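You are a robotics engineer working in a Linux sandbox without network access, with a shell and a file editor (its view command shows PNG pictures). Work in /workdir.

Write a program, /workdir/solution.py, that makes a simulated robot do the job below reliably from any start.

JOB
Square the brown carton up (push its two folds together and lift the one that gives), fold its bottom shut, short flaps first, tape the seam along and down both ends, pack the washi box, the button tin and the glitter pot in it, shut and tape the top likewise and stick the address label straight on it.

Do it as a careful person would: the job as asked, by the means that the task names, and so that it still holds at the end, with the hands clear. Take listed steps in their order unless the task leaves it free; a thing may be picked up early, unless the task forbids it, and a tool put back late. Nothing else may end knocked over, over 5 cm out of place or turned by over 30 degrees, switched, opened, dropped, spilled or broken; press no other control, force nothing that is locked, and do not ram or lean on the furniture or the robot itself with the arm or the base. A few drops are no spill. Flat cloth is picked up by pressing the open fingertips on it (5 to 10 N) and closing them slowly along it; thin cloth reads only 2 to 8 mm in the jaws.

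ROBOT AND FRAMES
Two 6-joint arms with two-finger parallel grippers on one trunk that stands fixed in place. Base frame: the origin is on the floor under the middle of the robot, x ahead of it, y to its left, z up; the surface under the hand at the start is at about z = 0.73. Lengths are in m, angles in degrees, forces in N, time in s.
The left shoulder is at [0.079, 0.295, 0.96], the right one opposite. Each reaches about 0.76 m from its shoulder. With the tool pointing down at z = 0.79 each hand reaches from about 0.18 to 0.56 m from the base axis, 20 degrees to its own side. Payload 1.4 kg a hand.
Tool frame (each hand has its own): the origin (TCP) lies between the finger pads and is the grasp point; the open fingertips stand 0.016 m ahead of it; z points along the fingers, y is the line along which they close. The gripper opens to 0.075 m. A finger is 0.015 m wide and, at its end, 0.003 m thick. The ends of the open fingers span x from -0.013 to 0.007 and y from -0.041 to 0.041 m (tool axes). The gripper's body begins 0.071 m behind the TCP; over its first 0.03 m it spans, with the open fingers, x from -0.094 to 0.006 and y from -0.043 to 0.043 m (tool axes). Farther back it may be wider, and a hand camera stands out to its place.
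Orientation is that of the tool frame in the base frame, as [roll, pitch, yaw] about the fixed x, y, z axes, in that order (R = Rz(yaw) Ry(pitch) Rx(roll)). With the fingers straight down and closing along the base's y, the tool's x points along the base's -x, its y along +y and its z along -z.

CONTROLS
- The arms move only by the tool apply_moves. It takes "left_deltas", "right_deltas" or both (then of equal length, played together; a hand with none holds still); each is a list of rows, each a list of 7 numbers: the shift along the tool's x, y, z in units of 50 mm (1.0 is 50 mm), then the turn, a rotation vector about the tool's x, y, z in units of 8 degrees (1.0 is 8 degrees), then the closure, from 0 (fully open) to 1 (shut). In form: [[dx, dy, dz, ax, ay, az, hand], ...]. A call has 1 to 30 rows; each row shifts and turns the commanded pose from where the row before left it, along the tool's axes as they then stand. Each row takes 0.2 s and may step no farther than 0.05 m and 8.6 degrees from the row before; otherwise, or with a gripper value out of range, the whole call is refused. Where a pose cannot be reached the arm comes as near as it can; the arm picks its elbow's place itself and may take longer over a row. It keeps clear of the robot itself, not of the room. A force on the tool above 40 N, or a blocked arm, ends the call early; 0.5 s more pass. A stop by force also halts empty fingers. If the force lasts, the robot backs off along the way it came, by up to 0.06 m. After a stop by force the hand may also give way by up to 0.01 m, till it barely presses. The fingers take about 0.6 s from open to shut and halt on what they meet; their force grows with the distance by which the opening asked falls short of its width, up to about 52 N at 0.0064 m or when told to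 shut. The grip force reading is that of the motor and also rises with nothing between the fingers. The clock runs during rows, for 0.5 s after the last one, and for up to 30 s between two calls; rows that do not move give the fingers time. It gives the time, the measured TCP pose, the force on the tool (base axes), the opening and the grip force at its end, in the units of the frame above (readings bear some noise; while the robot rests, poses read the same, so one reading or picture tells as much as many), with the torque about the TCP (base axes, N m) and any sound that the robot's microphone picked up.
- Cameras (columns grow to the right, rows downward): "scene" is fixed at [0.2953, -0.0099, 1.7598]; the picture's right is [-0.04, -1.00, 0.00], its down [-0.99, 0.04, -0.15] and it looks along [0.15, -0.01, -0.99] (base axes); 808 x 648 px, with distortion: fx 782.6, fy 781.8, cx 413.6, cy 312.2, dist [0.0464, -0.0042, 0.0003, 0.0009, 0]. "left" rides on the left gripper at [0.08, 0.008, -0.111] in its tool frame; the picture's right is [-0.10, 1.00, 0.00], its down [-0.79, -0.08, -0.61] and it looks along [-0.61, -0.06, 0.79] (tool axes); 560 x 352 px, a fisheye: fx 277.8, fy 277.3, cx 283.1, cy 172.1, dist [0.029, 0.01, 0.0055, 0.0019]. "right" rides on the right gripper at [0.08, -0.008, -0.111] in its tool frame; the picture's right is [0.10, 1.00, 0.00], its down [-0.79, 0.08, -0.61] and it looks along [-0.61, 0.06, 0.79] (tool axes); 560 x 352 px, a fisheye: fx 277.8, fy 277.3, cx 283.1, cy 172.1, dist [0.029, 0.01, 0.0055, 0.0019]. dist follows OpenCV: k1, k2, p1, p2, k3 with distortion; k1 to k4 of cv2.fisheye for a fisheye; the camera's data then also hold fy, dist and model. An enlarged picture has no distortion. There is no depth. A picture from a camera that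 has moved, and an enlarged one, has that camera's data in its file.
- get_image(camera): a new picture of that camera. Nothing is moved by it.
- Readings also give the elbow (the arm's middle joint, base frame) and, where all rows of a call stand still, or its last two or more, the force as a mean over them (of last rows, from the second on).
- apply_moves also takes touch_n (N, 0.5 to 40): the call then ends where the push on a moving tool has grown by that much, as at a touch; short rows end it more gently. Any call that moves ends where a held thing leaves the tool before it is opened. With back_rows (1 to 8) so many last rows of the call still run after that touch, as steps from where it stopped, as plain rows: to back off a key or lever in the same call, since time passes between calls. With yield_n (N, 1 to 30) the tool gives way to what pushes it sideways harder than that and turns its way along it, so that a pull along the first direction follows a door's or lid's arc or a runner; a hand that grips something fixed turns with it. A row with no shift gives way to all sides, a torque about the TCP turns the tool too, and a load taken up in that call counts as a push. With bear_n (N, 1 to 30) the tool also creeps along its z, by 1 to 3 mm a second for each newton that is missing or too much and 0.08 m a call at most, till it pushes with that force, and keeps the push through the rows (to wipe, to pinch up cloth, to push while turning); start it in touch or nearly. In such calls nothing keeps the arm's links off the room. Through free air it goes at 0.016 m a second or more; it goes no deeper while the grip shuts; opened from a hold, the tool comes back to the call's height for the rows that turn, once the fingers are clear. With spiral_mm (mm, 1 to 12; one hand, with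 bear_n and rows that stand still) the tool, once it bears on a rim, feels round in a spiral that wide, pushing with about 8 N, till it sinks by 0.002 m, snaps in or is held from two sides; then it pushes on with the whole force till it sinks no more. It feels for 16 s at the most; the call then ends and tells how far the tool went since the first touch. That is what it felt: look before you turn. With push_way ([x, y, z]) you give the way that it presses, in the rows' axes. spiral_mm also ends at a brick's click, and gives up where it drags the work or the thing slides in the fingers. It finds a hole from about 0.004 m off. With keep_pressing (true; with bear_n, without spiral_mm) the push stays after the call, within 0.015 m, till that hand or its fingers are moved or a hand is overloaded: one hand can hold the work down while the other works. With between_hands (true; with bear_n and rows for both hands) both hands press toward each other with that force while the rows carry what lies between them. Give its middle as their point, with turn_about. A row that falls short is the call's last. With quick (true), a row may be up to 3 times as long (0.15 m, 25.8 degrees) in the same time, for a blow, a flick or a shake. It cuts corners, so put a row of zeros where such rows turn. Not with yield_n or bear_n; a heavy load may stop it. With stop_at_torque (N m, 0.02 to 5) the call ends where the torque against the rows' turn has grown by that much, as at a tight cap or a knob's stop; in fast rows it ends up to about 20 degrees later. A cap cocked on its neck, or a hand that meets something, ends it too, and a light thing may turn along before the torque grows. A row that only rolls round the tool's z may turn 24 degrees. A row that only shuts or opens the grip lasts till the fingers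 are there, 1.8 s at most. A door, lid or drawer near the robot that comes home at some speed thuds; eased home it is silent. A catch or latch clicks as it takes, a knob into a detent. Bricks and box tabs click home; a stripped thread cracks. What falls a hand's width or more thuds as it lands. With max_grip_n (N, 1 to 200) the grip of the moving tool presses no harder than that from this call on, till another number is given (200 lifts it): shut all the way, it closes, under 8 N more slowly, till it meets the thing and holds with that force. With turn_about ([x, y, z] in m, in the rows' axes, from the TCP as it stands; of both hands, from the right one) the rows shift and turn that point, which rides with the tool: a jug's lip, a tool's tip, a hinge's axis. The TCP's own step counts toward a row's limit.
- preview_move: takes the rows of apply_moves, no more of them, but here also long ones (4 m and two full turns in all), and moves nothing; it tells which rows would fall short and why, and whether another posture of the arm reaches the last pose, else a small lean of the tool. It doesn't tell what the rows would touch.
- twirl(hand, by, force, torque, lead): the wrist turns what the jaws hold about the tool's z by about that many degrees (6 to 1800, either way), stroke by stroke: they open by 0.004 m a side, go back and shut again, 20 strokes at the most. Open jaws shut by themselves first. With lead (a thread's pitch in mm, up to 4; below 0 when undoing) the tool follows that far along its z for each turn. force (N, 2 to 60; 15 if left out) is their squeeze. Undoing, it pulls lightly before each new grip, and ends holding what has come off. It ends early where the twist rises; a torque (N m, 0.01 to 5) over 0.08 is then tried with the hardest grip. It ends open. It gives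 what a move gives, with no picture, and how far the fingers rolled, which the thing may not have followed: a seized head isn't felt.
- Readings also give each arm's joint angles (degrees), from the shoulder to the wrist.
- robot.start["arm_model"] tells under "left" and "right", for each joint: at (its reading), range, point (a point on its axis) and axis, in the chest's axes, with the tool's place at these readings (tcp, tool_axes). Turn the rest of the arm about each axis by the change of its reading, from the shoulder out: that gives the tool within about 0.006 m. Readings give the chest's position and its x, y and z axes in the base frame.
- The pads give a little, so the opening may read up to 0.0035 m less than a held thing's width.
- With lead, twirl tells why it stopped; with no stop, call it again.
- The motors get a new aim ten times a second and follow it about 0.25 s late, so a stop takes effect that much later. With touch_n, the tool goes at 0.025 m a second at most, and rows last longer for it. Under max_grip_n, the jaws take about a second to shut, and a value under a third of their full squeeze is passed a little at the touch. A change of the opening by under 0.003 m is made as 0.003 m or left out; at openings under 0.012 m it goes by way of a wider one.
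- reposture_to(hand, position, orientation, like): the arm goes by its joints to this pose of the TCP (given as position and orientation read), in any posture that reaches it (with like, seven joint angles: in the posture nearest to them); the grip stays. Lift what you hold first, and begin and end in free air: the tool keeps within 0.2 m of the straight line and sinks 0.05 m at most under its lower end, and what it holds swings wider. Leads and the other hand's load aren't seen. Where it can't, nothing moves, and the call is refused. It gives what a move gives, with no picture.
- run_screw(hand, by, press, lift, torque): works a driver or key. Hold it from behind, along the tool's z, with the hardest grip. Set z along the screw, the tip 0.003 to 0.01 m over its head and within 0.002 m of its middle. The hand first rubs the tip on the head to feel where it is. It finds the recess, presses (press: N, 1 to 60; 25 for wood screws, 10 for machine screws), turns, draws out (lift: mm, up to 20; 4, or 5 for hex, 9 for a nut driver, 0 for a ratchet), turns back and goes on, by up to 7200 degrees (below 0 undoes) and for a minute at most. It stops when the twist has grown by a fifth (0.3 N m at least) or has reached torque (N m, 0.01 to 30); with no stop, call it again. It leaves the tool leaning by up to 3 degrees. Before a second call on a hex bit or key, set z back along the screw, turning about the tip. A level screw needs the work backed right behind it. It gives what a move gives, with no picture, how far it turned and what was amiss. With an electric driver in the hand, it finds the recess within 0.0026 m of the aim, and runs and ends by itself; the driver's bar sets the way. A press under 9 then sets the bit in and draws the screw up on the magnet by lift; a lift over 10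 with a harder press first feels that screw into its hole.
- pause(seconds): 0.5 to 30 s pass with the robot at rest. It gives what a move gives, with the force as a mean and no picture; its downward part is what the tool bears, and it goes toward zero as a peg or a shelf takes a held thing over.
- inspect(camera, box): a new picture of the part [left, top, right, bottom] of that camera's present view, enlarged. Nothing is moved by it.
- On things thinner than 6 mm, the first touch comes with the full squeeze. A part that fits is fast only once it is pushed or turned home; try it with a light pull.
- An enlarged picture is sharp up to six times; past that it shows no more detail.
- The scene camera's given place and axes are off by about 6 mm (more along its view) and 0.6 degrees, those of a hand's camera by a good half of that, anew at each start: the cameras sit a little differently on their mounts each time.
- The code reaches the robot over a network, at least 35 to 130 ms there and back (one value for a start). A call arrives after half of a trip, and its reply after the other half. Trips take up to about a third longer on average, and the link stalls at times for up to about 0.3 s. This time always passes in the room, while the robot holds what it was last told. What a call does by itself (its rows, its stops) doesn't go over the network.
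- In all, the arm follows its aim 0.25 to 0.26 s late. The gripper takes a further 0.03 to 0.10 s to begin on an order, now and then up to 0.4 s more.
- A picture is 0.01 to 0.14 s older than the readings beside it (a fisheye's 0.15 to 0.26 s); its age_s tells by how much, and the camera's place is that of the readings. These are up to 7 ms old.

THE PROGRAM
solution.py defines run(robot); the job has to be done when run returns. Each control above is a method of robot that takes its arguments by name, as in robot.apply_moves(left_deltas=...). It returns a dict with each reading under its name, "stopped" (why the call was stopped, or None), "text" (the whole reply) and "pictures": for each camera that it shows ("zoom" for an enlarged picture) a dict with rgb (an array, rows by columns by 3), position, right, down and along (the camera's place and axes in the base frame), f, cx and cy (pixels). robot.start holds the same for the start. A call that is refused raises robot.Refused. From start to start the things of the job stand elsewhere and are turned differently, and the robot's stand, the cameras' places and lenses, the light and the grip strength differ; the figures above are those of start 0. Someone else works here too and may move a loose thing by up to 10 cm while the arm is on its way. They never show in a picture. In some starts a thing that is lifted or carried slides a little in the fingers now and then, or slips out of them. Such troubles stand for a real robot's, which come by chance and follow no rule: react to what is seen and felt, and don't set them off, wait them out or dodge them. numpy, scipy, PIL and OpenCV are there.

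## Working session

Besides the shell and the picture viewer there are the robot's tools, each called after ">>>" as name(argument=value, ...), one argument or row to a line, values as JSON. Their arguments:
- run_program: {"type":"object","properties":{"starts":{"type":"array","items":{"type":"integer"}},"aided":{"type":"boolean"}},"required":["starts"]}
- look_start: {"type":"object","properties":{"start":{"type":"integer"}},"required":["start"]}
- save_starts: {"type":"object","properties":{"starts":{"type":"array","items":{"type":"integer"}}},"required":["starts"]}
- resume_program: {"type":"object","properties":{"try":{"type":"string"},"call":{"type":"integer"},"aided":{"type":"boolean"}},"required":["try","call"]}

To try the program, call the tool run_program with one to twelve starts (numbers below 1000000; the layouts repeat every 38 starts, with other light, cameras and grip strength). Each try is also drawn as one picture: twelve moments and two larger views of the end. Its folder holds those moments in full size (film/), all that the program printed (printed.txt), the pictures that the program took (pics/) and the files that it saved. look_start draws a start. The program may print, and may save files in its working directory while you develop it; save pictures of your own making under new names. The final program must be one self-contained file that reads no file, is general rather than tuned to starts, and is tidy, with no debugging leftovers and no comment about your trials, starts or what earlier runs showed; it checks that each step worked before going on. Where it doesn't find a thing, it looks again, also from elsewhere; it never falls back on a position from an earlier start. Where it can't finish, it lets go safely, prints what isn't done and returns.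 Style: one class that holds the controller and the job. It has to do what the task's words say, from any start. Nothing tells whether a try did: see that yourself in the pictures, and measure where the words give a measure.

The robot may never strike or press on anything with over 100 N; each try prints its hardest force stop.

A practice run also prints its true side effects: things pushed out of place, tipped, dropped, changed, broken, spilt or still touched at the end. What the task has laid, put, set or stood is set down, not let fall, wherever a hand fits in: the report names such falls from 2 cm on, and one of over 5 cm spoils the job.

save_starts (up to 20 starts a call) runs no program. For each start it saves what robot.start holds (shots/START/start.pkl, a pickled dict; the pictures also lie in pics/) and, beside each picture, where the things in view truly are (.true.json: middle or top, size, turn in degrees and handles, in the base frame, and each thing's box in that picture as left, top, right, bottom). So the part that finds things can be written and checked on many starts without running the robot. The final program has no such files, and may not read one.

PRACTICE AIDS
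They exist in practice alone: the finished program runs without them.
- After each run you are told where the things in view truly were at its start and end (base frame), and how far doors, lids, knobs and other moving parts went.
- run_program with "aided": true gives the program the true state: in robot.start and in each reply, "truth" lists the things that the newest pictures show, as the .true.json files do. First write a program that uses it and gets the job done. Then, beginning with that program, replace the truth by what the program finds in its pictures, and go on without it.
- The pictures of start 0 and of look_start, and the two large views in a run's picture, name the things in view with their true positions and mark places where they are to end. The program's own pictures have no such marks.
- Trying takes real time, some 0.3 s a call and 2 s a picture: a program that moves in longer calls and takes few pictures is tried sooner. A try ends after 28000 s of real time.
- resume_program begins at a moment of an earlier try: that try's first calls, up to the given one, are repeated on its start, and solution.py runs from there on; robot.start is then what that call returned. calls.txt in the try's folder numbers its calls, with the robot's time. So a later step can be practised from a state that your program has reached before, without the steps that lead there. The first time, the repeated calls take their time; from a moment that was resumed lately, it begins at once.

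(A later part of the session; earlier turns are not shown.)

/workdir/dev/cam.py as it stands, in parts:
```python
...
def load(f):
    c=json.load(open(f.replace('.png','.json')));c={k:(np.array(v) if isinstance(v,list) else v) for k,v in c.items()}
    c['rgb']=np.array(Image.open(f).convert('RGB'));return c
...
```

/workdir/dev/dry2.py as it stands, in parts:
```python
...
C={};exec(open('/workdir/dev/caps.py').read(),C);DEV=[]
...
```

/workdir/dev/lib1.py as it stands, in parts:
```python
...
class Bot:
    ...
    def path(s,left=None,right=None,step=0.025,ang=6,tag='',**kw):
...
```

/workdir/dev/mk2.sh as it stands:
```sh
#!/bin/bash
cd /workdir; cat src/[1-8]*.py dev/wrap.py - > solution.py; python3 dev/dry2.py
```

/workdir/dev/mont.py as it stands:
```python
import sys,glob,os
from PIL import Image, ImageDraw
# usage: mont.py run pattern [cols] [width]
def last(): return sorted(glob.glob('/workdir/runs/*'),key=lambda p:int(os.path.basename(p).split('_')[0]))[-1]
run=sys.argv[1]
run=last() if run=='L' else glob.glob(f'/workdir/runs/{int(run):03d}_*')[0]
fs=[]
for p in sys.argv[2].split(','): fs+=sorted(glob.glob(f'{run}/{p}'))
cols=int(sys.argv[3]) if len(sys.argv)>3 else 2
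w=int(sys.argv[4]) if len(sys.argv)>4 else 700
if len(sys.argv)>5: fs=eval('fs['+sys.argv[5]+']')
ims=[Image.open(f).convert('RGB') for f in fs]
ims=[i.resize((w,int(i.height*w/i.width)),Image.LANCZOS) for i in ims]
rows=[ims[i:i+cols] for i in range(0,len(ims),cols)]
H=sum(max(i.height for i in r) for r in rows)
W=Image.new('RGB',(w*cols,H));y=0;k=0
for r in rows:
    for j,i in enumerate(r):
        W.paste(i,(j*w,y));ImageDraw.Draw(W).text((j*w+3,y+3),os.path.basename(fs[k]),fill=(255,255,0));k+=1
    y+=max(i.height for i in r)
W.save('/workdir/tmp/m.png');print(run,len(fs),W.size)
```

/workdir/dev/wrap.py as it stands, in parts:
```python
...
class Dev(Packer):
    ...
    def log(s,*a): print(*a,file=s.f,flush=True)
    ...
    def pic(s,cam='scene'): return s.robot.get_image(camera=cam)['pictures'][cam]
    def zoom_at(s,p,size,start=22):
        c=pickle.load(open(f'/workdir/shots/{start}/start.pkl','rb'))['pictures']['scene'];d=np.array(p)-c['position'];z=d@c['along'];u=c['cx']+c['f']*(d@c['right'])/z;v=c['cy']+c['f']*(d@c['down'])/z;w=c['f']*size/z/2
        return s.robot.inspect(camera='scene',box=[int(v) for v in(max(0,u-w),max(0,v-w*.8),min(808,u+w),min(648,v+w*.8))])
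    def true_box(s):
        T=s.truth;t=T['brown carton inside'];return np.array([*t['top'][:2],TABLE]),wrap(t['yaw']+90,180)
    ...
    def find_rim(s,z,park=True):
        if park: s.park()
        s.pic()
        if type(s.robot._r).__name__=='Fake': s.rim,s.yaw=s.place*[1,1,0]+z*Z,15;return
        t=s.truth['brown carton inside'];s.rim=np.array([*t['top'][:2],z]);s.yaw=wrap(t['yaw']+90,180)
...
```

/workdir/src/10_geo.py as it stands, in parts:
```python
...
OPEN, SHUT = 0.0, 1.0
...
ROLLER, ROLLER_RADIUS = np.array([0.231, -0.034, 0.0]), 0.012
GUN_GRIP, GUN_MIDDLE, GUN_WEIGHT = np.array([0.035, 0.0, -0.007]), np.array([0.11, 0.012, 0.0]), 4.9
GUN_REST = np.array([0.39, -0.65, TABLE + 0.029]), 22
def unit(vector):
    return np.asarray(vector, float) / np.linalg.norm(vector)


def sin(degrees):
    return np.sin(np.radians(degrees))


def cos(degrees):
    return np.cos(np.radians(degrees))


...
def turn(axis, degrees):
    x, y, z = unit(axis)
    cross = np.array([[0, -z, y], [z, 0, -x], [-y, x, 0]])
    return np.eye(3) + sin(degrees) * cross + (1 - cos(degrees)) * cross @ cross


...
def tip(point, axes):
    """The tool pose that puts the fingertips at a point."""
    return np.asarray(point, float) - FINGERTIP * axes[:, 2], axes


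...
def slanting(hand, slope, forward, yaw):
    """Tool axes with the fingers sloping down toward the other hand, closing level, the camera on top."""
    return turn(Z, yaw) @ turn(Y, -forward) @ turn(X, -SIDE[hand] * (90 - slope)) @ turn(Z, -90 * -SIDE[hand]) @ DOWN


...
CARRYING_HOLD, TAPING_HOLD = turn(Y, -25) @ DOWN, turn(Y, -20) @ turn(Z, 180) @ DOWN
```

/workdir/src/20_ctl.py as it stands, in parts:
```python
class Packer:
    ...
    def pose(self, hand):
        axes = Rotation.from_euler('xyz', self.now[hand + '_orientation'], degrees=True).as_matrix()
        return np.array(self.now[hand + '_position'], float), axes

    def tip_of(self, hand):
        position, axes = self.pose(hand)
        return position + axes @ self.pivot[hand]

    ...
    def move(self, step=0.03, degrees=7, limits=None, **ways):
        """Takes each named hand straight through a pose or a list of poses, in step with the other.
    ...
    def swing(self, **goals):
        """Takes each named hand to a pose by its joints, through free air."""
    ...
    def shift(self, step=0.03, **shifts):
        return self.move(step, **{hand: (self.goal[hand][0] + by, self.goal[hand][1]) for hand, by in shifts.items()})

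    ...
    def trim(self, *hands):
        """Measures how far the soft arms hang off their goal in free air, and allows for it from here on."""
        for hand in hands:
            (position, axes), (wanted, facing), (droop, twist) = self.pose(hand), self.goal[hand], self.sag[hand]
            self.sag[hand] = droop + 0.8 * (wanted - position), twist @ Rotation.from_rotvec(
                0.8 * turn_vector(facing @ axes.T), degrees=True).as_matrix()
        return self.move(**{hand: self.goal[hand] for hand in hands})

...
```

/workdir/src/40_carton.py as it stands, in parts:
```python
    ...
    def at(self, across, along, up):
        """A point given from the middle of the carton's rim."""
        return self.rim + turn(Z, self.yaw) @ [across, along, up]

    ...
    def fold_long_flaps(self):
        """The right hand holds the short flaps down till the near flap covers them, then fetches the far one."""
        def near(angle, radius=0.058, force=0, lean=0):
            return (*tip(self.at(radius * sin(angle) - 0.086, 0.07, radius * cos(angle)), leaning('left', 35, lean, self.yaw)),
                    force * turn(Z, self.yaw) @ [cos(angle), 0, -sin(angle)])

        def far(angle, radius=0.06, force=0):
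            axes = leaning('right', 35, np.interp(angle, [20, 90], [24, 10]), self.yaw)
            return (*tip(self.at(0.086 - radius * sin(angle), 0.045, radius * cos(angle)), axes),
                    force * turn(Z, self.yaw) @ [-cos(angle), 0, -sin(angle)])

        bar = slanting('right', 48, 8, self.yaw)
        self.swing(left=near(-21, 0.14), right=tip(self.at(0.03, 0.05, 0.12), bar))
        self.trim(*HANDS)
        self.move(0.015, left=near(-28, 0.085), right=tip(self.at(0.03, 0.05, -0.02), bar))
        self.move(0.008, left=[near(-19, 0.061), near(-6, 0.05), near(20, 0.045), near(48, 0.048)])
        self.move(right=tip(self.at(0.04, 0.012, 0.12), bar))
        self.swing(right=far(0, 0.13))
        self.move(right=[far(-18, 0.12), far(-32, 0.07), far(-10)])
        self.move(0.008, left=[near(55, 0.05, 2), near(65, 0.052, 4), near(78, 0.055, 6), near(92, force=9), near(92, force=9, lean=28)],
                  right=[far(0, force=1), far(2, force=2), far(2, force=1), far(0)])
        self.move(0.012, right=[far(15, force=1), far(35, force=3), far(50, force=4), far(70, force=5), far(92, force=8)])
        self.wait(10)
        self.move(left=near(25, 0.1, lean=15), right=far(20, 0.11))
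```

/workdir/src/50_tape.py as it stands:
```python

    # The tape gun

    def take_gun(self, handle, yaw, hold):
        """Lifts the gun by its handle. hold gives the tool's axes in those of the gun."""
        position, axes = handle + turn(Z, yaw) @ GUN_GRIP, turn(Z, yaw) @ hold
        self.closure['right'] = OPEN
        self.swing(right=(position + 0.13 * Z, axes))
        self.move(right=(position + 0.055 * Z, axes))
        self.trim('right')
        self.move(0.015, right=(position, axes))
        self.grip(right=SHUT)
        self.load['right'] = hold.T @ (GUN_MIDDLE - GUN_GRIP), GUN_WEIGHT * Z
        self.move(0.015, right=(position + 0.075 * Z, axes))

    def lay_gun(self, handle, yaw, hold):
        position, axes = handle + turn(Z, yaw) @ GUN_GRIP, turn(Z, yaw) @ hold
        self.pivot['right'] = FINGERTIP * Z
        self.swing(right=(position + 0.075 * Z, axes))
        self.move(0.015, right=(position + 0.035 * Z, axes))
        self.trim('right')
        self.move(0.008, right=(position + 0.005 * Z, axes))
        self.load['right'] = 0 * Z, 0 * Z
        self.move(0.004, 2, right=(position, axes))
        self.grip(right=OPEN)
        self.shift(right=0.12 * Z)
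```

```bash
cd /workdir && sed -i "s/bar = slanting('right', 48, 8, self.yaw)/bar = slanting('right', 48, 10, self.yaw)/" src/40_carton.py; for r in 032 033 034 035 036; do echo == $r; sed -n '/^def run/,$p' runs/${r}_start22/solution.py | cut -c1-260; done; grep -n "def gun_log" -A8 dev/lib1.py; dev/lg 40 170 035
```

```text
== 032
def run(robot):
    b=begin(robot,None,122);b.watch=['brown carton back wall','brown carton right wall']
    c=np.array([0.452,-0.114,0.911]);yaw=-6;C=rot(Z,yaw);s=C@Y
    G=lambda a,v,phi:biased(b,'right',gun_tool(c+a*s+v*Z,s,phi,20,1,0.035))
    setcmd(b,left=tip(c-0.012*Z,lean('left',72,45,-1,yaw),0),right=(*G(-0.2,-0.04,0),1))
    c=np.array([0.47,-0.122,0.911])
    RL=lean('left',91,42,-1,yaw)
    b.go(left=tip(c+[-0.01,0.01,0.05],lean('left',80,42,-1,yaw),0));b.angles()
    b.go(left=tip(c+[0.003,0.01,0.04],RL,0));b.angles()
    b.go(left=tip(c+[0,0.01,-0.012],RL,0),step=0.01);b.angles();b.pic();b.pic('left')
    trim(b,'right',gun_tool(c-0.15*s-0.055*Z,s,-8,20,1,0.035),2);b.pic();gun_log(b,s)
    b.go(right=G(-0.10,-0.055,-8),step=0.01);b.zoom_at(c-0.11*s,0.2);gun_log(b,s);b.angles()
    b.go(right=G(-0.10,0,-5),step=0.01);b.zoom_at(c-0.11*s,0.2);gun_log(b,s);b.angles()
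    b.path(right=[G(-0.10,0.012,0),G(-0.08,0.008,5)],step=0.01);b.zoom_at(c-0.11*s,0.2);gun_log(b,s);b.angles()
    b.go(right=G(-0.05,0.004,5),step=0.01);b.zoom_at(c-0.11*s,0.2);gun_log(b,s);b.angles();b.pic('left')
== 033
def run(robot):
    b=begin(robot,32,139);b.watch=['brown carton right wall']
    c=np.array([0.474,-0.117,0.911]);yaw=-5;C=rot(Z,yaw);s=C@Y
    G=lambda a,v,phi:biased(b,'right',gun_tool(c+a*s+v*Z,s,phi,20,1,0.035))
    def see(): b.zoom_at(c-0.11*s,0.2);gun_log(b,s);b.angles()
    b.go(right=G(-0.06,0.045,5));b.pic('left')
    b.go(right=G(-0.16,0.04,-5));see()
    b.go(right=G(-0.15,-0.055,-8))
    b.go(right=G(-0.075,-0.055,-8),step=0.01);see()
    b.go(right=G(-0.075,-0.02,-8),step=0.005);see()
    b.go(right=G(-0.16,-0.02,-8),step=0.01);see();b.pic()
== 034
def run(robot):
    b=begin(robot,33,148);b.watch=['brown carton right wall','brown carton left wall']
    c=np.array([0.474,-0.107,0.911]);yaw=-5;C=rot(Z,yaw);s=C@Y;RL=lean('left',91,42,-1,yaw)
    G=lambda a,v,phi:biased(b,'right',gun_tool(c+a*s+v*Z,rot(Z,np.interp(a,[-0.04,0.1],[0,22]))@s,phi,20,1,0.035))
    def see(a=0): b.zoom_at(c+a*s,0.36);zoom_hand(b,'left',c+0.12*s,0.4);gun_log(b,s);b.angles()
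    b.path(right=[G(-0.085,0.0,-5),G(-0.09,0.004,0),G(-0.07,0.0,5)],step=0.006);b.pic('left');gun_log(b,s);b.angles()
    b.go(right=G(-0.04,-0.004,5),step=0.01);b.pic('left');gun_log(b,s);b.angles()
    b.go(left=tip(c+0.03*s+0.04*Z,RL,0));b.pic('left');b.angles()
    b.go(left=tip(c+0.07*s+0.08*Z,lean('left',75,42,-1,yaw),0));b.swing(left=look_best('left',[0.42,0.47,0.9],c+0.11*s))
    b.go(right=G(0.04,-0.004,15),step=0.01);see()
    b.go(right=G(0.11,-0.004,40),step=0.01);see()
    b.path(right=[G(0.125,-0.006,55),G(0.115,-0.02,65)],step=0.008);see()
    b.path(right=[G(0.105,-0.06,70)],step=0.008);see()
    b.path(right=[G(0.105,-0.06,35)],step=0.008,ang=3);see()
== 035
def run(robot):
    b=begin(robot,32,127);b.watch=[]
    shift(b,'right',[0.03,-0.06,0])
    c=np.array([0.45,-0.14,0.911]);yaw=25;s=rot(Z,yaw)@Y
    b.go(left=tip(c+0.01*s-0.014*Z,lean('left',91,42,-1,yaw),0),step=0.01,ang=4);b.pic();b.angles()
    c,yaw=carton(b);b.log(c,yaw);s=rot(Z,yaw)@Y;RL=lean('left',91,42,-1,yaw)
    G=lambda a,v,phi:biased(b,'right',gun_tool(c+a*s+v*Z,s,phi,20,1,0.035))
    def see(cam='left'): b.pic(cam);gun_log(b,s);b.angles();b.log('      c',*carton(b))
    b.go(right=G(-0.17,-0.055,-8));trim(b,'right',gun_tool(c-0.15*s-0.055*Z,s,-8,20,1,0.035),1);see('scene')
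    b.go(right=G(-0.085,-0.055,-8),step=0.01);see('scene')
    b.go(right=G(-0.085,0.0,-8),step=0.008)
    b.path(right=[G(-0.10,0.016,-5),G(-0.09,0.016,0)],step=0.006);see()
    b.path(right=[G(-0.07,0.002,0),G(-0.04,0.002,0)],step=0.01);see()
    b.go(left=tip(c+0.03*s+0.03*Z,RL,0));see()
    b.go(left=tip(c+0.085*s+0.03*Z,RL,0));b.go(left=tip(c+0.085*s-0.012*Z,RL,0),step=0.015)
    b.go(right=G(0.03,0.002,0),step=0.01);see()
    b.go(left=tip(c+0.12*s+0.06*Z,lean('left',80,42,-1,yaw),0));b.swing(left=look_best('left',[0.42,0.47,1.0],c+0.11*s))
    b.go(right=G(0.11,0.002,40),step=0.01);see('scene')
    b.path(right=[G(0.125,0.002,55),G(0.12,-0.015,65)],step=0.008);see('scene');zoom_hand(b,'left',c+0.12*s,0.25)
    b.path(right=[G(0.11,-0.06,70)],step=0.008);see('scene');b.zoom_at(c+0.11*s,0.25);zoom_hand(b,'left',c+0.12*s,0.25)
== 036
def run(robot):
    b=begin(robot,35,148);b.watch=[]
    c=np.array([0.475,-0.116,0.911]);yaw=-5;s=rot(Z,yaw)@Y
    G=lambda a,v,phi,tw=0:biased(b,'right',gun_tool(c+a*s+v*Z-0.01*X,rot(Z,tw)@s,phi,20,1,0.035))
    def see(a=0.04): b.zoom_at(c+a*s,0.4);gun_log(b,s);b.log('      c',*carton(b))
    b.go(right=G(0.10,0.002,40,16),step=0.01);see()
    b.path(right=[G(0.125,0.002,55,16),G(0.12,-0.015,65,16)],step=0.008);see();zoom_hand(b,'left',c+0.12*s,0.25)
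    b.path(right=[G(0.115,-0.06,70,16)],step=0.008);see();zoom_hand(b,'left',c+0.12*s,0.25)
    b.path(right=[G(0.10,-0.06,70,16)],step=0.008);see()
    b.path(right=[G(0.11,-0.06,45,16)],step=0.008,ang=3);see();zoom_hand(b,'left',c+0.12*s,0.25)
    b.path(right=[G(0.12,-0.06,20,16)],step=0.008,ang=3);see();zoom_hand(b,'left',c+0.12*s,0.25)
    b.path(right=[G(0.17,-0.04,20,25)],step=0.008,ang=3);see();zoom_hand(b,'left',c+0.12*s,0.25)
192:def gun_log(b,s=Y):
193-    t=b.truth.get('red tape gun')
194-    if not t or 'handles' not in t: return b.log('no gun')
195-    h=np.array(t['handles'][0]);d=unit(np.array(t['centre'])-h);w=unit(np.cross(s,Z))
196-    w=b.pose('right')[1]@GRASP[0].T@Z;w=unit(w-d*(w@d));u=rot(w,-10.8)@d;v=np.cross(w,u)
197-    b.log('      gun h',h,'roller',h+0.231*u-0.034*v,'phi',round(np.degrees(np.arctan2(-u@s,-u[2]))),'side',round(np.degrees(np.arcsin(u@np.cross(Z,s))),1))
198-GRASP=[grasp_R(20,1)]
199-
200-def biased(b,h,w): return (w[0]+b.bias[h][0],b.bias[h][1]@w[1],*w[2:])
runs/035_start22
128 207.8 r [444 -404 1052] e [-14 3 -15] [3 5 -1] F [-4 1 -6] o 0.0218 q [-20, -15, 123, 8, 77, -4] 
129 210.0 l [449 -135 930] e [8 -15 23] [-5 -3 -2] F [2 -3 8] o 0.0748 q [44, 37, 80, 11, 71, -14] 
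 wall 90 B(l,r,f,b) [90, 90, 88, 89] T [?, 0, 2, 0]
[0.474 -0.117 0.911] -5.0
131 211.4 r [441 -344 1032] e [-13 3 -13] [1 5 1] F [4 -2 -3] o 0.0218 q [-12, -18, 131, 3, 80, 5] 
132 212.4 trim r [455 -325 1043] e [-14 5 -15] [1 6 2] F [2 -1 -2] o 0.0218 q [-6, -18, 132, -3, 86, 7] 
 gun h [0.445 -0.331 1.078] roller [0.4533 -0.2662 0.8538] phi -8 side -0.7
 wall 90 B(l,r,f,b) [90, 90, 88, 89] T [?, 0, 2, 0]
 c [0.474 -0.117 0.911] -5.0
134 214.4 r [457 -277 1044] e [-17 -12 -14] [-4 5 -1] F [-4 -5 -6] o 0.0218 q [8, -17, 131, -4, 103, 8] 
 gun h [0.447 -0.28 1.078] roller [0.4582 -0.2395 0.8483] phi -2 side -1.7
 wall 90 B(l,r,f,b) [90, 90, 87, 89] T [?, 0, 2, 0]
 c [0.474 -0.117 0.911] -5.0
136 216.5 r [462 -278 1102] e [-12 -13 -11] [-4 4 -1] F [0 -2 -7] o 0.0218 q [8, -18, 119, 8, 103, 8] 
137 218.8 r [466 -240 1130] e [-10 3 -6] [1 3 2] F [-4 -2 -8] o 0.0218 q [15, -15, 111, 14, 109, 7] 
 gun h [0.455 -0.24 1.163] roller [0.4709 -0.2092 0.9321] phi 0 side -3.3
 wall 90 B(l,r,f,b) [90, 90, 87, 89] T [?, 0, 2, 0]
 c [0.474 -0.116 0.911] -5.0
139 220.7 r [472 -192 1123] e [-8 1 1] [0 2 2] F [-4 -3 -5] o 0.0218 q [24, -11, 110, 10, 118, 9] heard:rip
 gun h [0.461 -0.191 1.157] roller [0.4838 -0.1625 0.9264] phi 1 side -5.2
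 wall 90 B(l,r,f,b) [90, 90, 90, 90] T [?, 0, 2, 0]
 c [0.474 -0.116 0.911] -5.0
141 222.4 l [485 -75 955] e [7 0 3] [0 -1 2] F [-7 4 -2] o 0.0748 q [33, 52, 42, 57, 50, -50] 
 gun h [0.461 -0.191 1.157] roller [0.4844 -0.1654 0.9261] phi 2 side -5.3
 wall 90 B(l,r,f,b) [90, 90, 90, 89] T [0, 0, 1, 0]
 c [0.474 -0.116 0.911] -5.0
143 223.7 l [487 -18 950] e [4 2 -1] [1 0 1] F [8 -3 1] o 0.0748 q [28, 46, 53, 58, 48, -57] 
144 224.9 l [487 -29 926] e [5 -9 17] [-4 -2 -1] F [4 -1 10] o 0.0748 q [28, 45, 62, 47, 44, -58] 
145 226.8 r [478 -122 1124] e [-8 2 2] [0 2 2] F [-3 -4 -6] o 0.0218 q [35, -2, 102, 11, 127, 13] 
 gun h [0.468 -0.121 1.157] roller [0.4906 -0.0924 0.9264] phi 1 side -5.1
 wall 90 B(l,r,f,b) [90, 90, 90, 90] T [0, 0, 1, 1]
 c [0.475 -0.116 0.911] -5.0
147 228.3 l [485 14 982] e [1 -1 0] [0 1 1] F [3 -1 -1] o 0.0748 q [25, 33, 70, 48, 48, -62] 
148 230.9 l [430 339 976] e [0 3 1] [1 0 1] F [4 3 1] o 0.0748 q [-20, 16, 92, 71, 45, -110] 
UNREACHABLE right [0.5032 0.0702 1.1002] [56. 61. 14. 50. 161. -4.] 1.0097351246354784
```

```bash
cd /workdir && dev/lg 40 170 037; python3 - <<'E'
import sys,json,glob
sys.path.insert(0,'dev')
from cam import *
ims=[]
for s in (8,10,30):
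    c=load(f'shots/{s}/pics/000_scene.png')
    T={t['name']:t for t in json.load(open(f'shots/{s}/pics/000_scene.true.json'))['things']}
    print(s,T.get('red tape gun'))
E
ls runs/037_start22/pics runs/0*/pics/*zoom*.png | head -30
```

```text
runs/037_start22
168 255.1 r [410 -260 1168] e [-5 -4 -4] [0 3 0] F [2 1 -2] o 0.0218 q [17, -25, 109, 25, 113, 2] 
169 257.0 r [415 -254 1124] e [0 2 14] [1 -1 1] F [2 0 5] o 0.0218 q [17, -29, 125, 9, 112, 2] 
170 258.2 r [416 -226 1124] e [-1 0 14] [1 -2 1] F [-2 -1 -1] o 0.0218 q [24, -26, 123, 8, 119, 3] 
171 260.8 r [417 -205 1124] e [-2 1 14] [2 -1 1] F [0 -1 4] o 0.0218 q [28, -24, 121, 9, 123, 6] 
172 262.0 r [418 -176 1124] e [-3 0 14] [2 -1 1] F [-3 -2 -1] o 0.0218 q [34, -20, 119, 8, 128, 7] 
173 264.9 r [420 -130 1125] e [-4 1 14] [2 -1 1] F [2 1 5] o 0.0218 q [42, -13, 113, 10, 136, 11] 
174 266.1 r [422 -106 1125] e [-3 1 15] [2 -1 1] F [-1 -3 -2] o 0.0218 q [45, -9, 110, 11, 139, 13] 
175 267.7 r [417 -177 1109] e [-4 -4 9] [1 0 0] F [2 1 2] o 0.0218 q [28, -24, 125, 5, 118, 24] 
176 269.1 r [414 -220 1080] e [-4 -3 8] [2 1 -1] F [2 0 1] o 0.0218 q [13, -31, 138, -4, 98, 34] 
177 270.2 r [413 -242 1055] e [-3 0 8] [2 1 0] F [1 0 2] o 0.0218 q [2, -31, 147, -15, 84, 41] 
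178 271.5 r [417 -263 1047] e [2 -1 28] [1 -4 0] F [-2 -2 7] o 0.0218 q [-7, -28, 155, -33, 73, 49] 
 gun h [0.402 -0.291 1.069] roller [0.4332 -0.0941 0.9474] phi -50 side -5.1
 c [0.478 -0.148 0.911] -4.0
180 273.0 r [410 -246 1049] e [-6 0 -5] [0 3 1] F [1 -1 -6] o 0.0218 q [-3, -31, 150, -18, 76, 48] 
181 275.0 r [410 -211 1104] e [-8 0 -9] [0 4 2] F [-2 -1 -7] o 0.0218 q [10, -31, 133, 2, 91, 40] 
182 277.8 r [437 20 1225] e [-8 6 5] [3 2 2] F [-3 -4 -8] o 0.0218 q [55, 19, 54, 39, 137, -2] 
 gun h [0.425 0.033 1.254] roller [0.4443 -0.0118 1.0257] phi 19 side -7.5
 c [0.471 -0.147 0.911] -4.0
184 279.8 r [460 -63 1112] e [-7 8 -4] [3 2 3] F [2 4 -2] o 0.0218 q [50, 12, 96, 4, 151, -30] 
185 281.5 r [459 -71 1069] e [-8 0 8] [0 1 2] F [-1 0 3] o 0.0218 q [50, 14, 106, -10, 153, -34] heard:rip
186 282.9 r [462 -36 1070] e [-8 0 9] [0 1 2] F [-4 -5 -2] o 0.0218 q [53, 20, 98, -6, 156, -32] 
187 284.5 r [444 16 992] e [-9 1 5] [-1 2 1] F [-1 -2 -1] o 0.0218 q [60, 38, 102, -45, 163, -71] heard:rip
188 285.9 r [446 52 998] e [-9 2 11] [1 0 1] F [-3 -6 -1] o 0.0218 q [62, 44, 92, -43, 165, -72] 
 gun h [0.44 0.085 1.004] roller [0.4687 -0.1312 0.9207] phi 77 side -10.6
 c [0.471 -0.147 0.911] -4.0
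190 287.9 r [448 53 1056] e [-7 3 4] [3 0 1] F [1 -1 -7] o 0.0218 q [61, 38, 87, -32, 165, -70] 
191 290.1 r [451 26 1129] e [-7 4 3] [3 0 1] F [0 1 -8] o 0.0218 q [59, 27, 79, 0, 160, -44] heard:snap
192 291.5 r [439 23 1164] e [-6 3 2] [3 0 1] F [1 0 -7] o 0.0218 q [60, 21, 79, 4, 156, -46] 
 gun h [0.427 0.055 1.176] roller [0.4704 -0.1235 1.0318] phi 59 side -14.4
 c [0.471 -0.147 0.911] -4.0
8 None
10 None
30 None
runs/004_start30/pics/001_zoom.png
runs/004_start30/pics/002_zoom.png
runs/004_start30/pics/003_zoom.png
runs/004_start30/pics/004_zoom.png
runs/005_start2/pics/022_zoom.png
runs/005_start2/pics/024_zoom.png
runs/005_start2/pics/025_zoom.png
runs/005_start2/pics/026_zoom.png
runs/006_start33/pics/002_zoom.png
runs/006_start33/pics/005_zoom.png
runs/006_start33/pics/008_zoom.png
runs/006_start33/pics/016_zoom.png
runs/008_start33/pics/019_zoom.png
runs/008_start33/pics/025_zoom.png
runs/008_start33/pics/028_zoom.png
runs/008_start33/pics/030_zoom.png
runs/008_start33/pics/032_zoom.png
runs/008_start33/pics/035_zoom.png
runs/009_start33/pics/027_zoom.png
runs/009_start33/pics/029_zoom.png
runs/009_start33/pics/032_zoom.png
runs/009_start33/pics/034_zoom.png
runs/009_start33/pics/035_zoom.png
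runs/009_start33/pics/038_zoom.png
runs/032_start22/pics/170_zoom.png
runs/032_start22/pics/172_zoom.png
runs/032_start22/pics/174_zoom.png
runs/032_start22/pics/176_zoom.png
runs/033_start22/pics/184_zoom.png
runs/033_start22/pics/187_zoom.png
```

```bash
cd /workdir && ls runs/037_start22/pics runs/035_start22/pics; python3 dev/mont.py 37 'pics/*zoom.png' 2 600
```

```text
runs/035_start22/pics:
167_left.json
167_left.png
170_scene.json
170_scene.png
173_scene.json
173_scene.png
175_scene.json
175_scene.png
178_left.json
178_left.png
180_left.json
180_left.png
182_left.json
182_left.png
187_left.json
187_left.png

runs/037_start22/pics:
213_zoom.json
213_zoom.png
227_zoom.json
227_zoom.png
231_zoom.json
231_zoom.png
238_zoom.json
238_zoom.png
242_zoom.json
242_zoom.png
/workdir/runs/037_start22 5 (1200, 1562)
```

View /workdir/tmp/m.png

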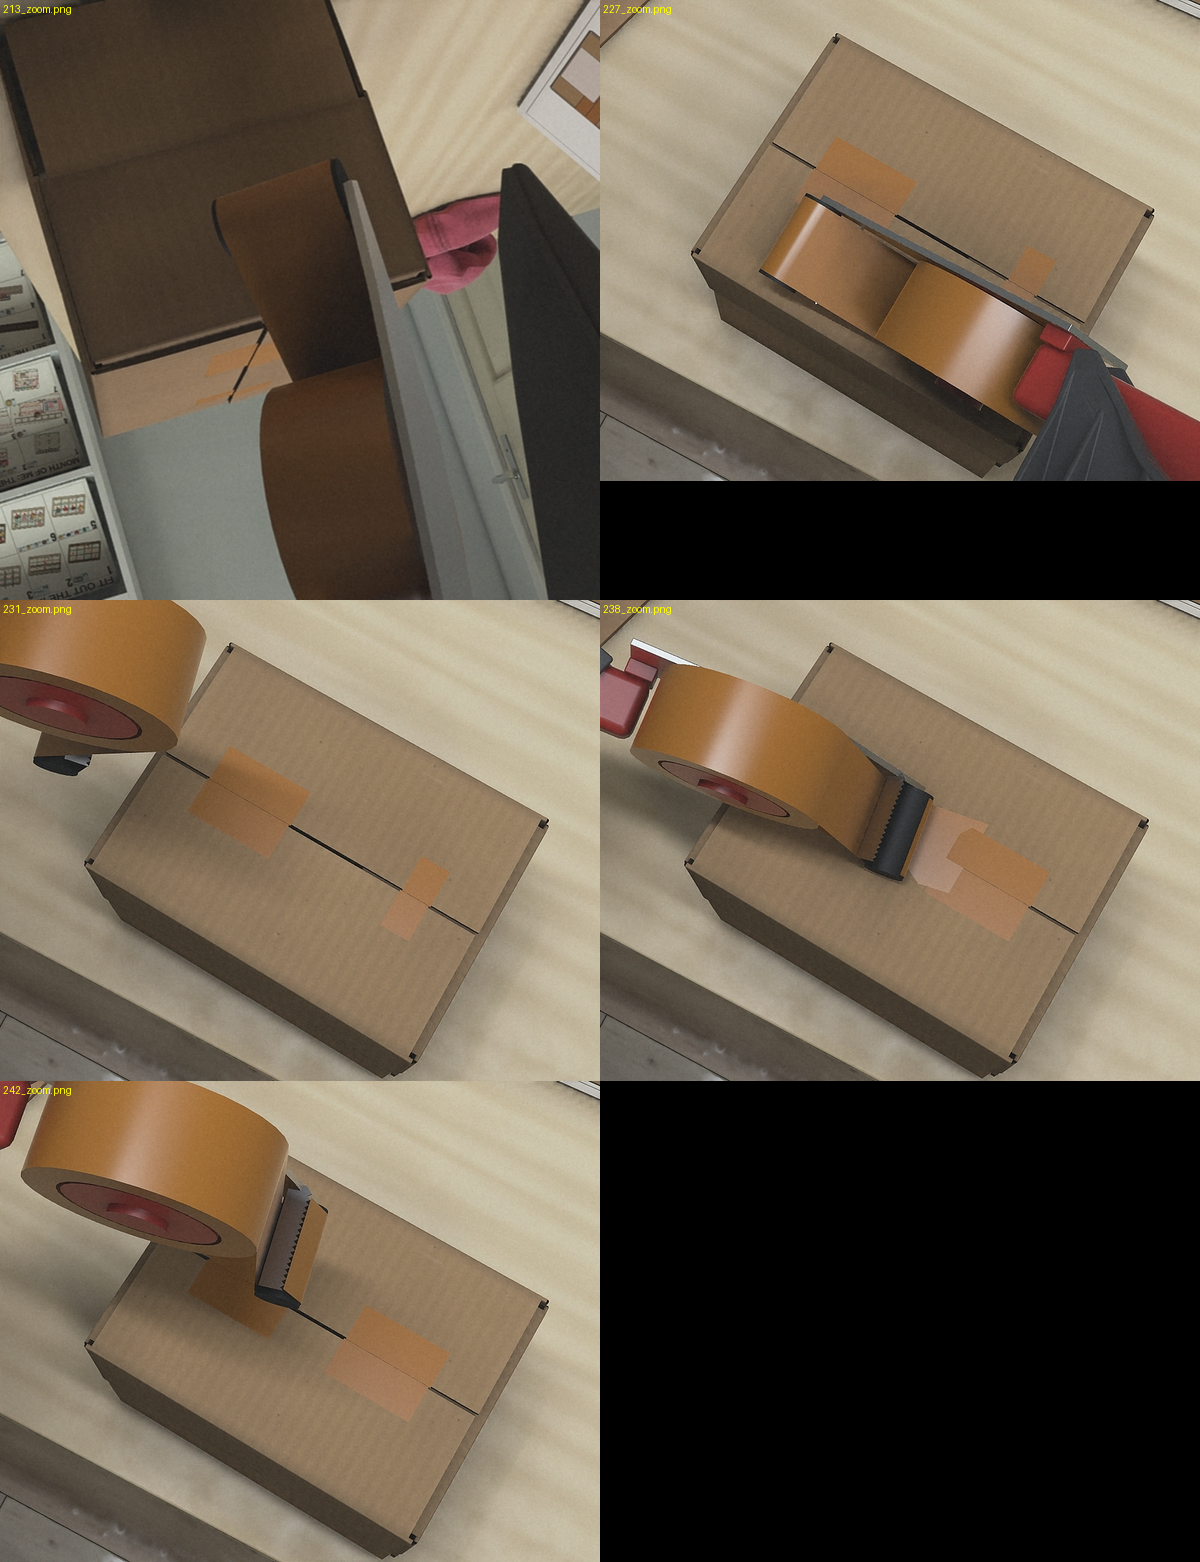

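```bash
cd /workdir && cat >> src/50_tape.py <<'E'

    def roller_at(self, along, up, pitch, across=0):
        """The tool pose that puts the middle of the gun's roller at a point by the seam. At pitch 0 the gun hangs down."""
        seam = turn(Z, self.yaw) @ Y
        nose, side = -cos(pitch) * Z - sin(pitch) * seam, sin(pitch) * Z - cos(pitch) * seam
        gun = np.column_stack([nose, side, np.cross(nose, side)])
        return self.at(across, along, up) + gun @ (GUN_GRIP - ROLLER), gun @ TAPING_HOLD

    def hold_down(self):
        """Presses both long flaps shut under the open left fingers."""
        axes = slanting('left', 48, -1, self.yaw) @ turn(Z, 180)
        self.closure['left'] = OPEN
        self.swing(left=tip(self.at(0, 0.07, 0.1), axes))
        self.move(left=tip(self.at(0, 0.07, 0.06), axes))
        self.trim('left')
        self.move(0.008, left=[tip(self.at(0, 0.07, 0.03), axes), (*tip(self.at(0, 0.07, 0), axes), -20 * Z)])
E
cat >> dev/wrap.py <<'E'
    def gun_log(s):
        t=s.truth.get('red tape gun')
        if not t or 'handles' not in t: return s.log('      no gun')
        c,yaw=s.true_box();C=turn(Z,yaw)
        h=np.array(t['handles'][0]);d=unit(np.array(t['centre'])-h)
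        w=s.pose('right')[1]@TAPING_HOLD.T@Z;w=unit(w-d*(w@d));u=turn(w,-10.8)@d;v=np.cross(w,u)
        r=h+0.231*u-0.034*v;o=C.T@(r-c*[1,1,0]-s.rim*Z)
        s.log('      roller true',np.round(o*1000).astype(int),'read',np.round(C.T@(s.tip_of('right')-c*[1,1,0]-s.rim*Z)*1000).astype(int),'phi',round(np.degrees(np.arctan2(-u@C@Y,-u[2]))),'side',round(np.degrees(np.arcsin(u@C@X)),1),'M',s.now['right_moment'])
        return o
E
dev/mk2.sh <<'E'
def run(robot):
    b=Dev(robot,62,104)
    b.find_rim(0.911,False)
    b.hold_down();b.pic();b.pic('left')
    b.take_gun(*GUN_REST,TAPING_HOLD)
    b.pivot['right']=TAPING_HOLD.T@(ROLLER-GUN_GRIP)
    G=b.roller_at;s=turn(Z,b.yaw)@Y
    b.shift(right=0.12*Z)
    b.swing(right=G(-0.2,0.05,-20))
    b.move(right=G(-0.13,0.035,-20));b.trim('right');b.pic();b.pic('left');b.gun_log()
    b.move(right=[G(-0.16,0.02,-20),G(-0.16,-0.055,-20)]);b.trim('right');b.pic();b.gun_log()
E
tail -3 runs/062_start22/calls.txt
```

```text
dry ok 16 calls 29 s
102 216.8 s apply_moves
103 219.2 s apply_moves
104 219.3 s get_image
```

>>> resume_program(
  try="062_start22",
  call=104,
  aided=true,
)

```text
start 22: the program ran to its end; ended at 250 s after 22 calls; force stops 0; side effects: swap carton back bottom is still touched; swap carton front bottom is still touched; swap gun is still touched; picture: runs/063_start22/film.png
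truly, at the start (base frame, m): brown carton middle [0.484, -0.094, 0.732], turned -91.0 degrees; washi box middle [0.57, 0.227, 0.75], turned -108.0 degrees; brown carton inside top [0.442, -0.094, 0.813], turned -91.0 degrees; button tin middle [0.664, 0.248, 0.752], turned -95.0 degrees; glitter pot middle [0.641, 0.162, 0.761], turned -105.0 degrees; address label middle [0.765, 0.175, 0.811], turned -105.0 degrees; brown carton left bottom flap middle [0.4, -0.063, 0.738], turned to 0.0 degrees (shut 90.0, open 0.0); brown carton front bottom flap middle [0.395, -0.093, 0.732], turned to 0.0 degrees (shut 90.0, open 0.0); brown carton back bottom flap middle [0.393, -0.253, 0.741], turned to 0.0 degrees (shut 90.0, open 0.0); brown carton left wall middle [0.485, -0.064, 0.738], turned to 2.0 degrees (shut 90.0, open 0.0); brown carton back wall middle [0.482, -0.254, 0.741], turned to 178.0 degrees (shut 90.0, open 0.0); brown carton left top flap middle [0.57, -0.065, 0.738], turned to 0.0 degrees (shut 90.0, open 0.0); brown carton front top flap middle [0.573, -0.095, 0.732], turned to 0.0 degrees (shut 90.0, open 0.0); brown carton back top flap middle [0.571, -0.255, 0.741], turned to 0.0 degrees (shut 90.0, open 0.0)
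truly, at the end (base frame, m): brown carton middle [0.368, -0.17, 0.859], turned -75.0 degrees; washi box middle [0.57, 0.227, 0.75], turned -108.0 degrees; brown carton inside top [0.447, -0.149, 0.901], turned -75.0 degrees; button tin middle [0.664, 0.248, 0.752], turned -95.0 degrees; glitter pot middle [0.641, 0.162, 0.761], turned -105.0 degrees; address label middle [0.765, 0.175, 0.811], turned -105.0 degrees; brown carton left bottom flap middle [0.429, -0.08, 0.903], turned to 90.0 degrees (shut 90.0, open 0.0); brown carton left wall middle [0.418, -0.04, 0.859], turned to 90.0 degrees (shut 90.0, open 0.0); red tape gun middle [0.512, -0.398, 0.973], turned 96.0 degrees; brown carton back bottom flap middle [0.487, -0.138, 0.907], turned to 90.3 degrees (shut 90.0, open 0.0); brown carton front bottom flap middle [0.407, -0.159, 0.907], turned to 90.3 degrees (shut 90.0, open 0.0); brown carton back wall middle [0.526, -0.127, 0.859], turned to 90.0 degrees (shut 90.0, open 0.0); brown carton left top flap middle [0.418, -0.04, 0.774], turned to 0.0 degrees (shut 90.0, open 0.0); brown carton right bottom flap middle [0.465, -0.217, 0.903], turned to 90.0 degrees (shut 90.0, open 0.0); brown carton back top flap middle [0.523, -0.128, 0.77], turned to 4.1 degrees (shut 90.0, open 0.0); brown carton front top flap middle [0.366, -0.17, 0.77], turned to -3.2 degrees (shut 90.0, open 0.0)
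truly, parts that move: brown carton left bottom flap turns from 90 (shut) to 0 (open) degrees: 0 at the start, 0 to 100.4 on the way, 90 at the end; brown carton front bottom flap turns from 90 (shut) to 0 (open) degrees: 0 at the start, -1.5 to 90.3 on the way, 90.3 at the end; brown carton back bottom flap turns from 90 (shut) to 0 (open) degrees: 0 at the start, -2.9 to 90.3 on the way, 90.3 at the end; brown carton left wall turns from 90 (shut) to 0 (open) degrees: 2 at the start, 2 to 90.6 on the way, 90 at the end; brown carton back wall turns from 90 (shut) to 0 (open) degrees: 178 at the start, 89.4 to 178 on the way, 90 at the end; brown carton left top flap turns from 90 (shut) to 0 (open) degrees: 0 at the start, 0 to 0 on the way, 0 at the end; brown carton front top flap turns from 90 (shut) to 0 (open) degrees: 0 at the start, -3.7 to 0.2 on the way, -3.2 at the end; brown carton back top flap turns from 90 (shut) to 0 (open) degrees: 0 at the start, 0 to 6.7 on the way, 4.1 at the end
```

```bash
cd /workdir && dev/lg 50 150; python3 dev/mont.py L 'pics/*.png' 3 560 -6:
```

```text
runs/063_start22
105 get_image scene
106 222 hold_down:sw l [422 -78 1011] e [-3 3 0] [1 1 1] F [-5 4 -2] o 75 m 36 
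 wall 90 B [87,87,53,52] T [0,0,0,1] [0.443,-0.149,0.901] -75.0 90
107 223 hold_down:mo l [420 -78 966] e [-5 4 -5] [2 2 1] F [5 -5 1] o 75 m 46 
108 224 hold_down:tr l [427 -83 971] e [2 -1 0] [0 -1 0] F [6 -5 3] o 75 m 47 
109 228 hold_down:mo l [427 -82 909] e [3 -1 -2] [0 -1 0] F [-4 5 24] o 74 m 55 
 wall 90 B [90,90,90,90] T [0,0,-3,3] [0.446,-0.148,0.901] -75.0 90
110 get_image scene
111 get_image left
112 232 take_gun:sw r [426 -631 866] e [-2 4 -1] [0 0 2] F [-3 5 0] o 75 m 13 
 wall 90 B [90,90,90,90] T [0,0,-3,4] [0.446,-0.148,0.901] -75.0 90
113 233 take_gun:mo r [425 -632 791] e [-2 3 -1] [1 0 1] F [0 0 2] o 75 m 13 
 wall 90 B [90,90,90,90] T [0,0,-3,4] [0.447,-0.148,0.901] -75.0 90
114 234 take_gun:tr r [429 -636 791] e [2 -1 -1] [0 0 0] F [-3 3 0] o 75 m 13 
115 236 take_gun:mo r [429 -635 738] e [2 0 1] [0 0 0] F [-2 1 1] o 75 m 13 
116 237 take_gun:gr r [431 -636 738] e [3 -1 1] [0 0 0] F [-2 2 2] o 22 m 13 
117 239 take_gun:mo r [429 -639 809] e [1 -4 -3] [-2 0 0] F [-1 1 -6] o 22 m 13 
118 240 run:sh r [620 -601 950] e [3 -6 -4] [-1 0 0] F [-1 1 -6] o 22 m 13 
119 245 run:sw r [487 -337 958] e [-7 5 -3] [2 2 -1] F [2 -2 -4] o 22 m 37 
 wall 90 B [90,90,90,90] T [0,0,-3,4] [0.447,-0.149,0.901] -75.0 90
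120 246 run:mo r [465 -269 943] e [-12 6 -3] [1 2 1] F [4 -2 -2] o 22 m 45 
121 247 run:tr r [477 -275 945] e [0 0 -1] [0 0 0] F [5 -2 -1] o 22 m 46 
122 get_image scene
123 get_image left
 roller true [3 -130 38] read [-4 -129 34] phi -20 side 2.5 M [-0.02, 0.06, 0.03]
124 249 run:mo r [481 -301 855] e [-4 2 -1] [0 1 -2] F [-1 1 -2] o 22 m 42 
125 250 run:tr r [489 -306 856] e [4 -3 0] [0 -1 -1] F [-4 3 -5] o 22 m 41 
126 get_image scene
 roller true [6 -163 -49] read [0 -163 -55] phi -20 side 3.1 M [0.04, 0.04, -0.1]
/workdir/runs/063_start22 6 (1680, 898)
```

View /workdir/tmp/m.png

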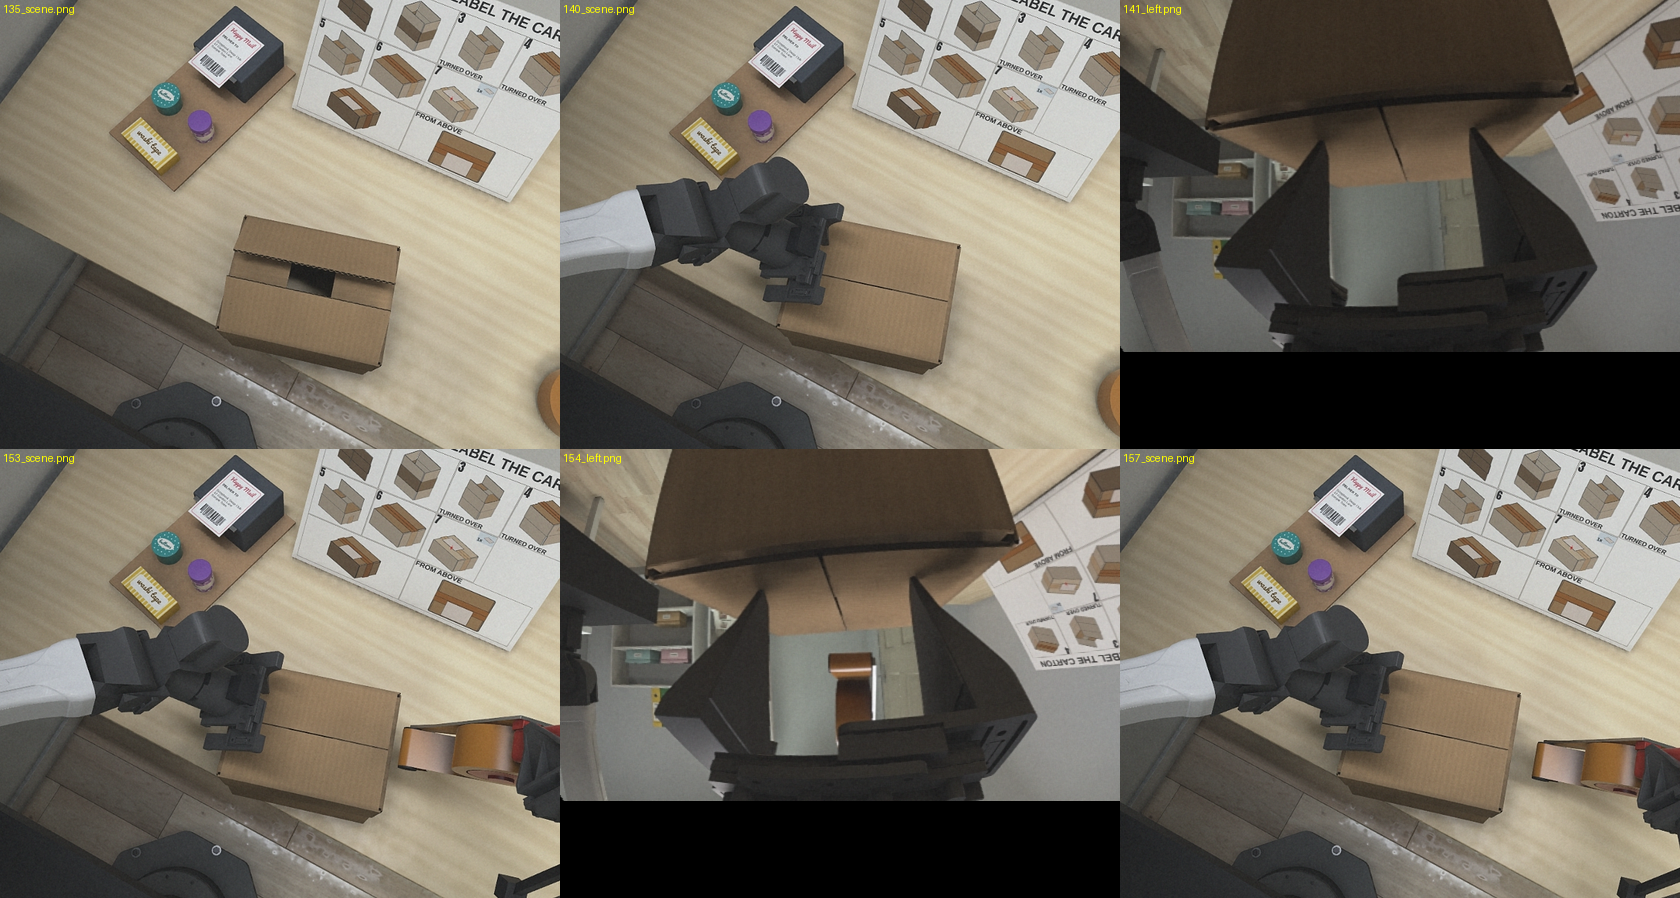

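```bash
cd /workdir && dev/mk2.sh <<'E'
def run(robot):
    b=Dev(robot,63,126)
    b.rim[:2]=0.447,-0.149
    s=turn(Z,b.yaw)@Y
    def G(a,v,phi,fs,fz): return (*b.roller_at(a,v,phi,-0.004),fs*s-fz*Z)
    def see(): b.zoom_at(b.at(0,-0.06,0),0.26);b.gun_log()
    b.move(0.008,right=G(-0.125,-0.058,-20,6,0));see()
    b.move(0.005,right=G(-0.125,-0.03,-20,6,-1));see()
    b.move(0.005,right=G(-0.125,-0.004,-20,6,-1));see()
    b.move(0.004,right=[G(-0.122,0.005,-20,6,2),G(-0.114,0.011,-20,6,5),G(-0.10,0.012,-20,3,10)]);see()
    b.move(0.005,right=G(-0.04,0.012,-20,2,10));see()
    b.move(0.005,right=G(0.03,0.012,-20,2,10));see()
    b.move(0.01,4,right=G(0.03,0.012,-50,0,5));see()
    b.move(0.01,4,right=G(0.02,0.03,-55,0,0));see()
    b.move(0.01,4,right=G(0.0,0.11,-40,0,0));see()
    b.move(right=G(-0.2,0.11,-20,0,0));see();b.pic('left')
E
```

```text
dry ok 10 calls 23 s
```

>>> resume_program(
  try="063_start22",
  call=126,
  aided=true,
)

```text
start 22: the program ran to its end; ended at 274 s after 21 calls; force stops 0; side effects: swap carton back bottom is still touched; swap carton front bottom is still touched; swap gun is still touched; picture: runs/064_start22/film.png
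truly, at the start (base frame, m): brown carton middle [0.484, -0.094, 0.732], turned -91.0 degrees; washi box middle [0.57, 0.227, 0.75], turned -108.0 degrees; brown carton inside top [0.442, -0.094, 0.813], turned -91.0 degrees; button tin middle [0.664, 0.248, 0.752], turned -95.0 degrees; glitter pot middle [0.641, 0.162, 0.761], turned -105.0 degrees; address label middle [0.765, 0.175, 0.811], turned -105.0 degrees; brown carton left bottom flap middle [0.4, -0.063, 0.738], turned to 0.0 degrees (shut 90.0, open 0.0); brown carton front bottom flap middle [0.395, -0.093, 0.732], turned to 0.0 degrees (shut 90.0, open 0.0); brown carton back bottom flap middle [0.393, -0.253, 0.741], turned to 0.0 degrees (shut 90.0, open 0.0); brown carton left wall middle [0.485, -0.064, 0.738], turned to 2.0 degrees (shut 90.0, open 0.0); brown carton back wall middle [0.482, -0.254, 0.741], turned to 178.0 degrees (shut 90.0, open 0.0); brown carton left top flap middle [0.57, -0.065, 0.738], turned to 0.0 degrees (shut 90.0, open 0.0); brown carton front top flap middle [0.573, -0.095, 0.732], turned to 0.0 degrees (shut 90.0, open 0.0); brown carton back top flap middle [0.571, -0.255, 0.741], turned to 0.0 degrees (shut 90.0, open 0.0)
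truly, at the end (base frame, m): brown carton middle [0.369, -0.17, 0.859], turned -75.0 degrees; washi box middle [0.57, 0.227, 0.75], turned -108.0 degrees; brown carton inside top [0.448, -0.149, 0.901], turned -75.0 degrees; button tin middle [0.664, 0.248, 0.752], turned -95.0 degrees; glitter pot middle [0.641, 0.162, 0.761], turned -105.0 degrees; address label middle [0.765, 0.175, 0.811], turned -105.0 degrees; brown carton left bottom flap middle [0.43, -0.08, 0.903], turned to 90.0 degrees (shut 90.0, open 0.0); brown carton left wall middle [0.419, -0.04, 0.859], turned to 90.0 degrees (shut 90.0, open 0.0); red tape gun middle [0.526, -0.443, 1.143], turned 96.0 degrees; brown carton back bottom flap middle [0.488, -0.138, 0.907], turned to 90.3 degrees (shut 90.0, open 0.0); brown carton front bottom flap middle [0.408, -0.159, 0.907], turned to 90.3 degrees (shut 90.0, open 0.0); brown carton back wall middle [0.527, -0.127, 0.859], turned to 90.0 degrees (shut 90.0, open 0.0); brown carton left top flap middle [0.419, -0.04, 0.774], turned to 0.0 degrees (shut 90.0, open 0.0); brown carton right bottom flap middle [0.466, -0.217, 0.903], turned to 90.0 degrees (shut 90.0, open 0.0); brown carton back top flap middle [0.524, -0.128, 0.77], turned to 4.6 degrees (shut 90.0, open 0.0); brown carton front top flap middle [0.366, -0.17, 0.77], turned to -3.7 degrees (shut 90.0, open 0.0)
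truly, parts that move: brown carton left bottom flap turns from 90 (shut) to 0 (open) degrees: 0 at the start, 0 to 90 on the way, 90 at the end; brown carton front bottom flap turns from 90 (shut) to 0 (open) degrees: 0 at the start, 0 to 90.3 on the way, 90.3 at the end; brown carton back bottom flap turns from 90 (shut) to 0 (open) degrees: 0 at the start, 0 to 90.3 on the way, 90.3 at the end; brown carton left wall turns from 90 (shut) to 0 (open) degrees: 2 at the start, 2 to 90 on the way, 90 at the end; brown carton back wall turns from 90 (shut) to 0 (open) degrees: 178 at the start, 90 to 178 on the way, 90 at the end; brown carton left top flap turns from 90 (shut) to 0 (open) degrees: 0 at the start, 0 to 0 on the way, 0 at the end; brown carton front top flap turns from 90 (shut) to 0 (open) degrees: 0 at the start, -3.7 to 0 on the way, -3.7 at the end; brown carton back top flap turns from 90 (shut) to 0 (open) degrees: 0 at the start, 0 to 5.3 on the way, 4.6 at the end
```

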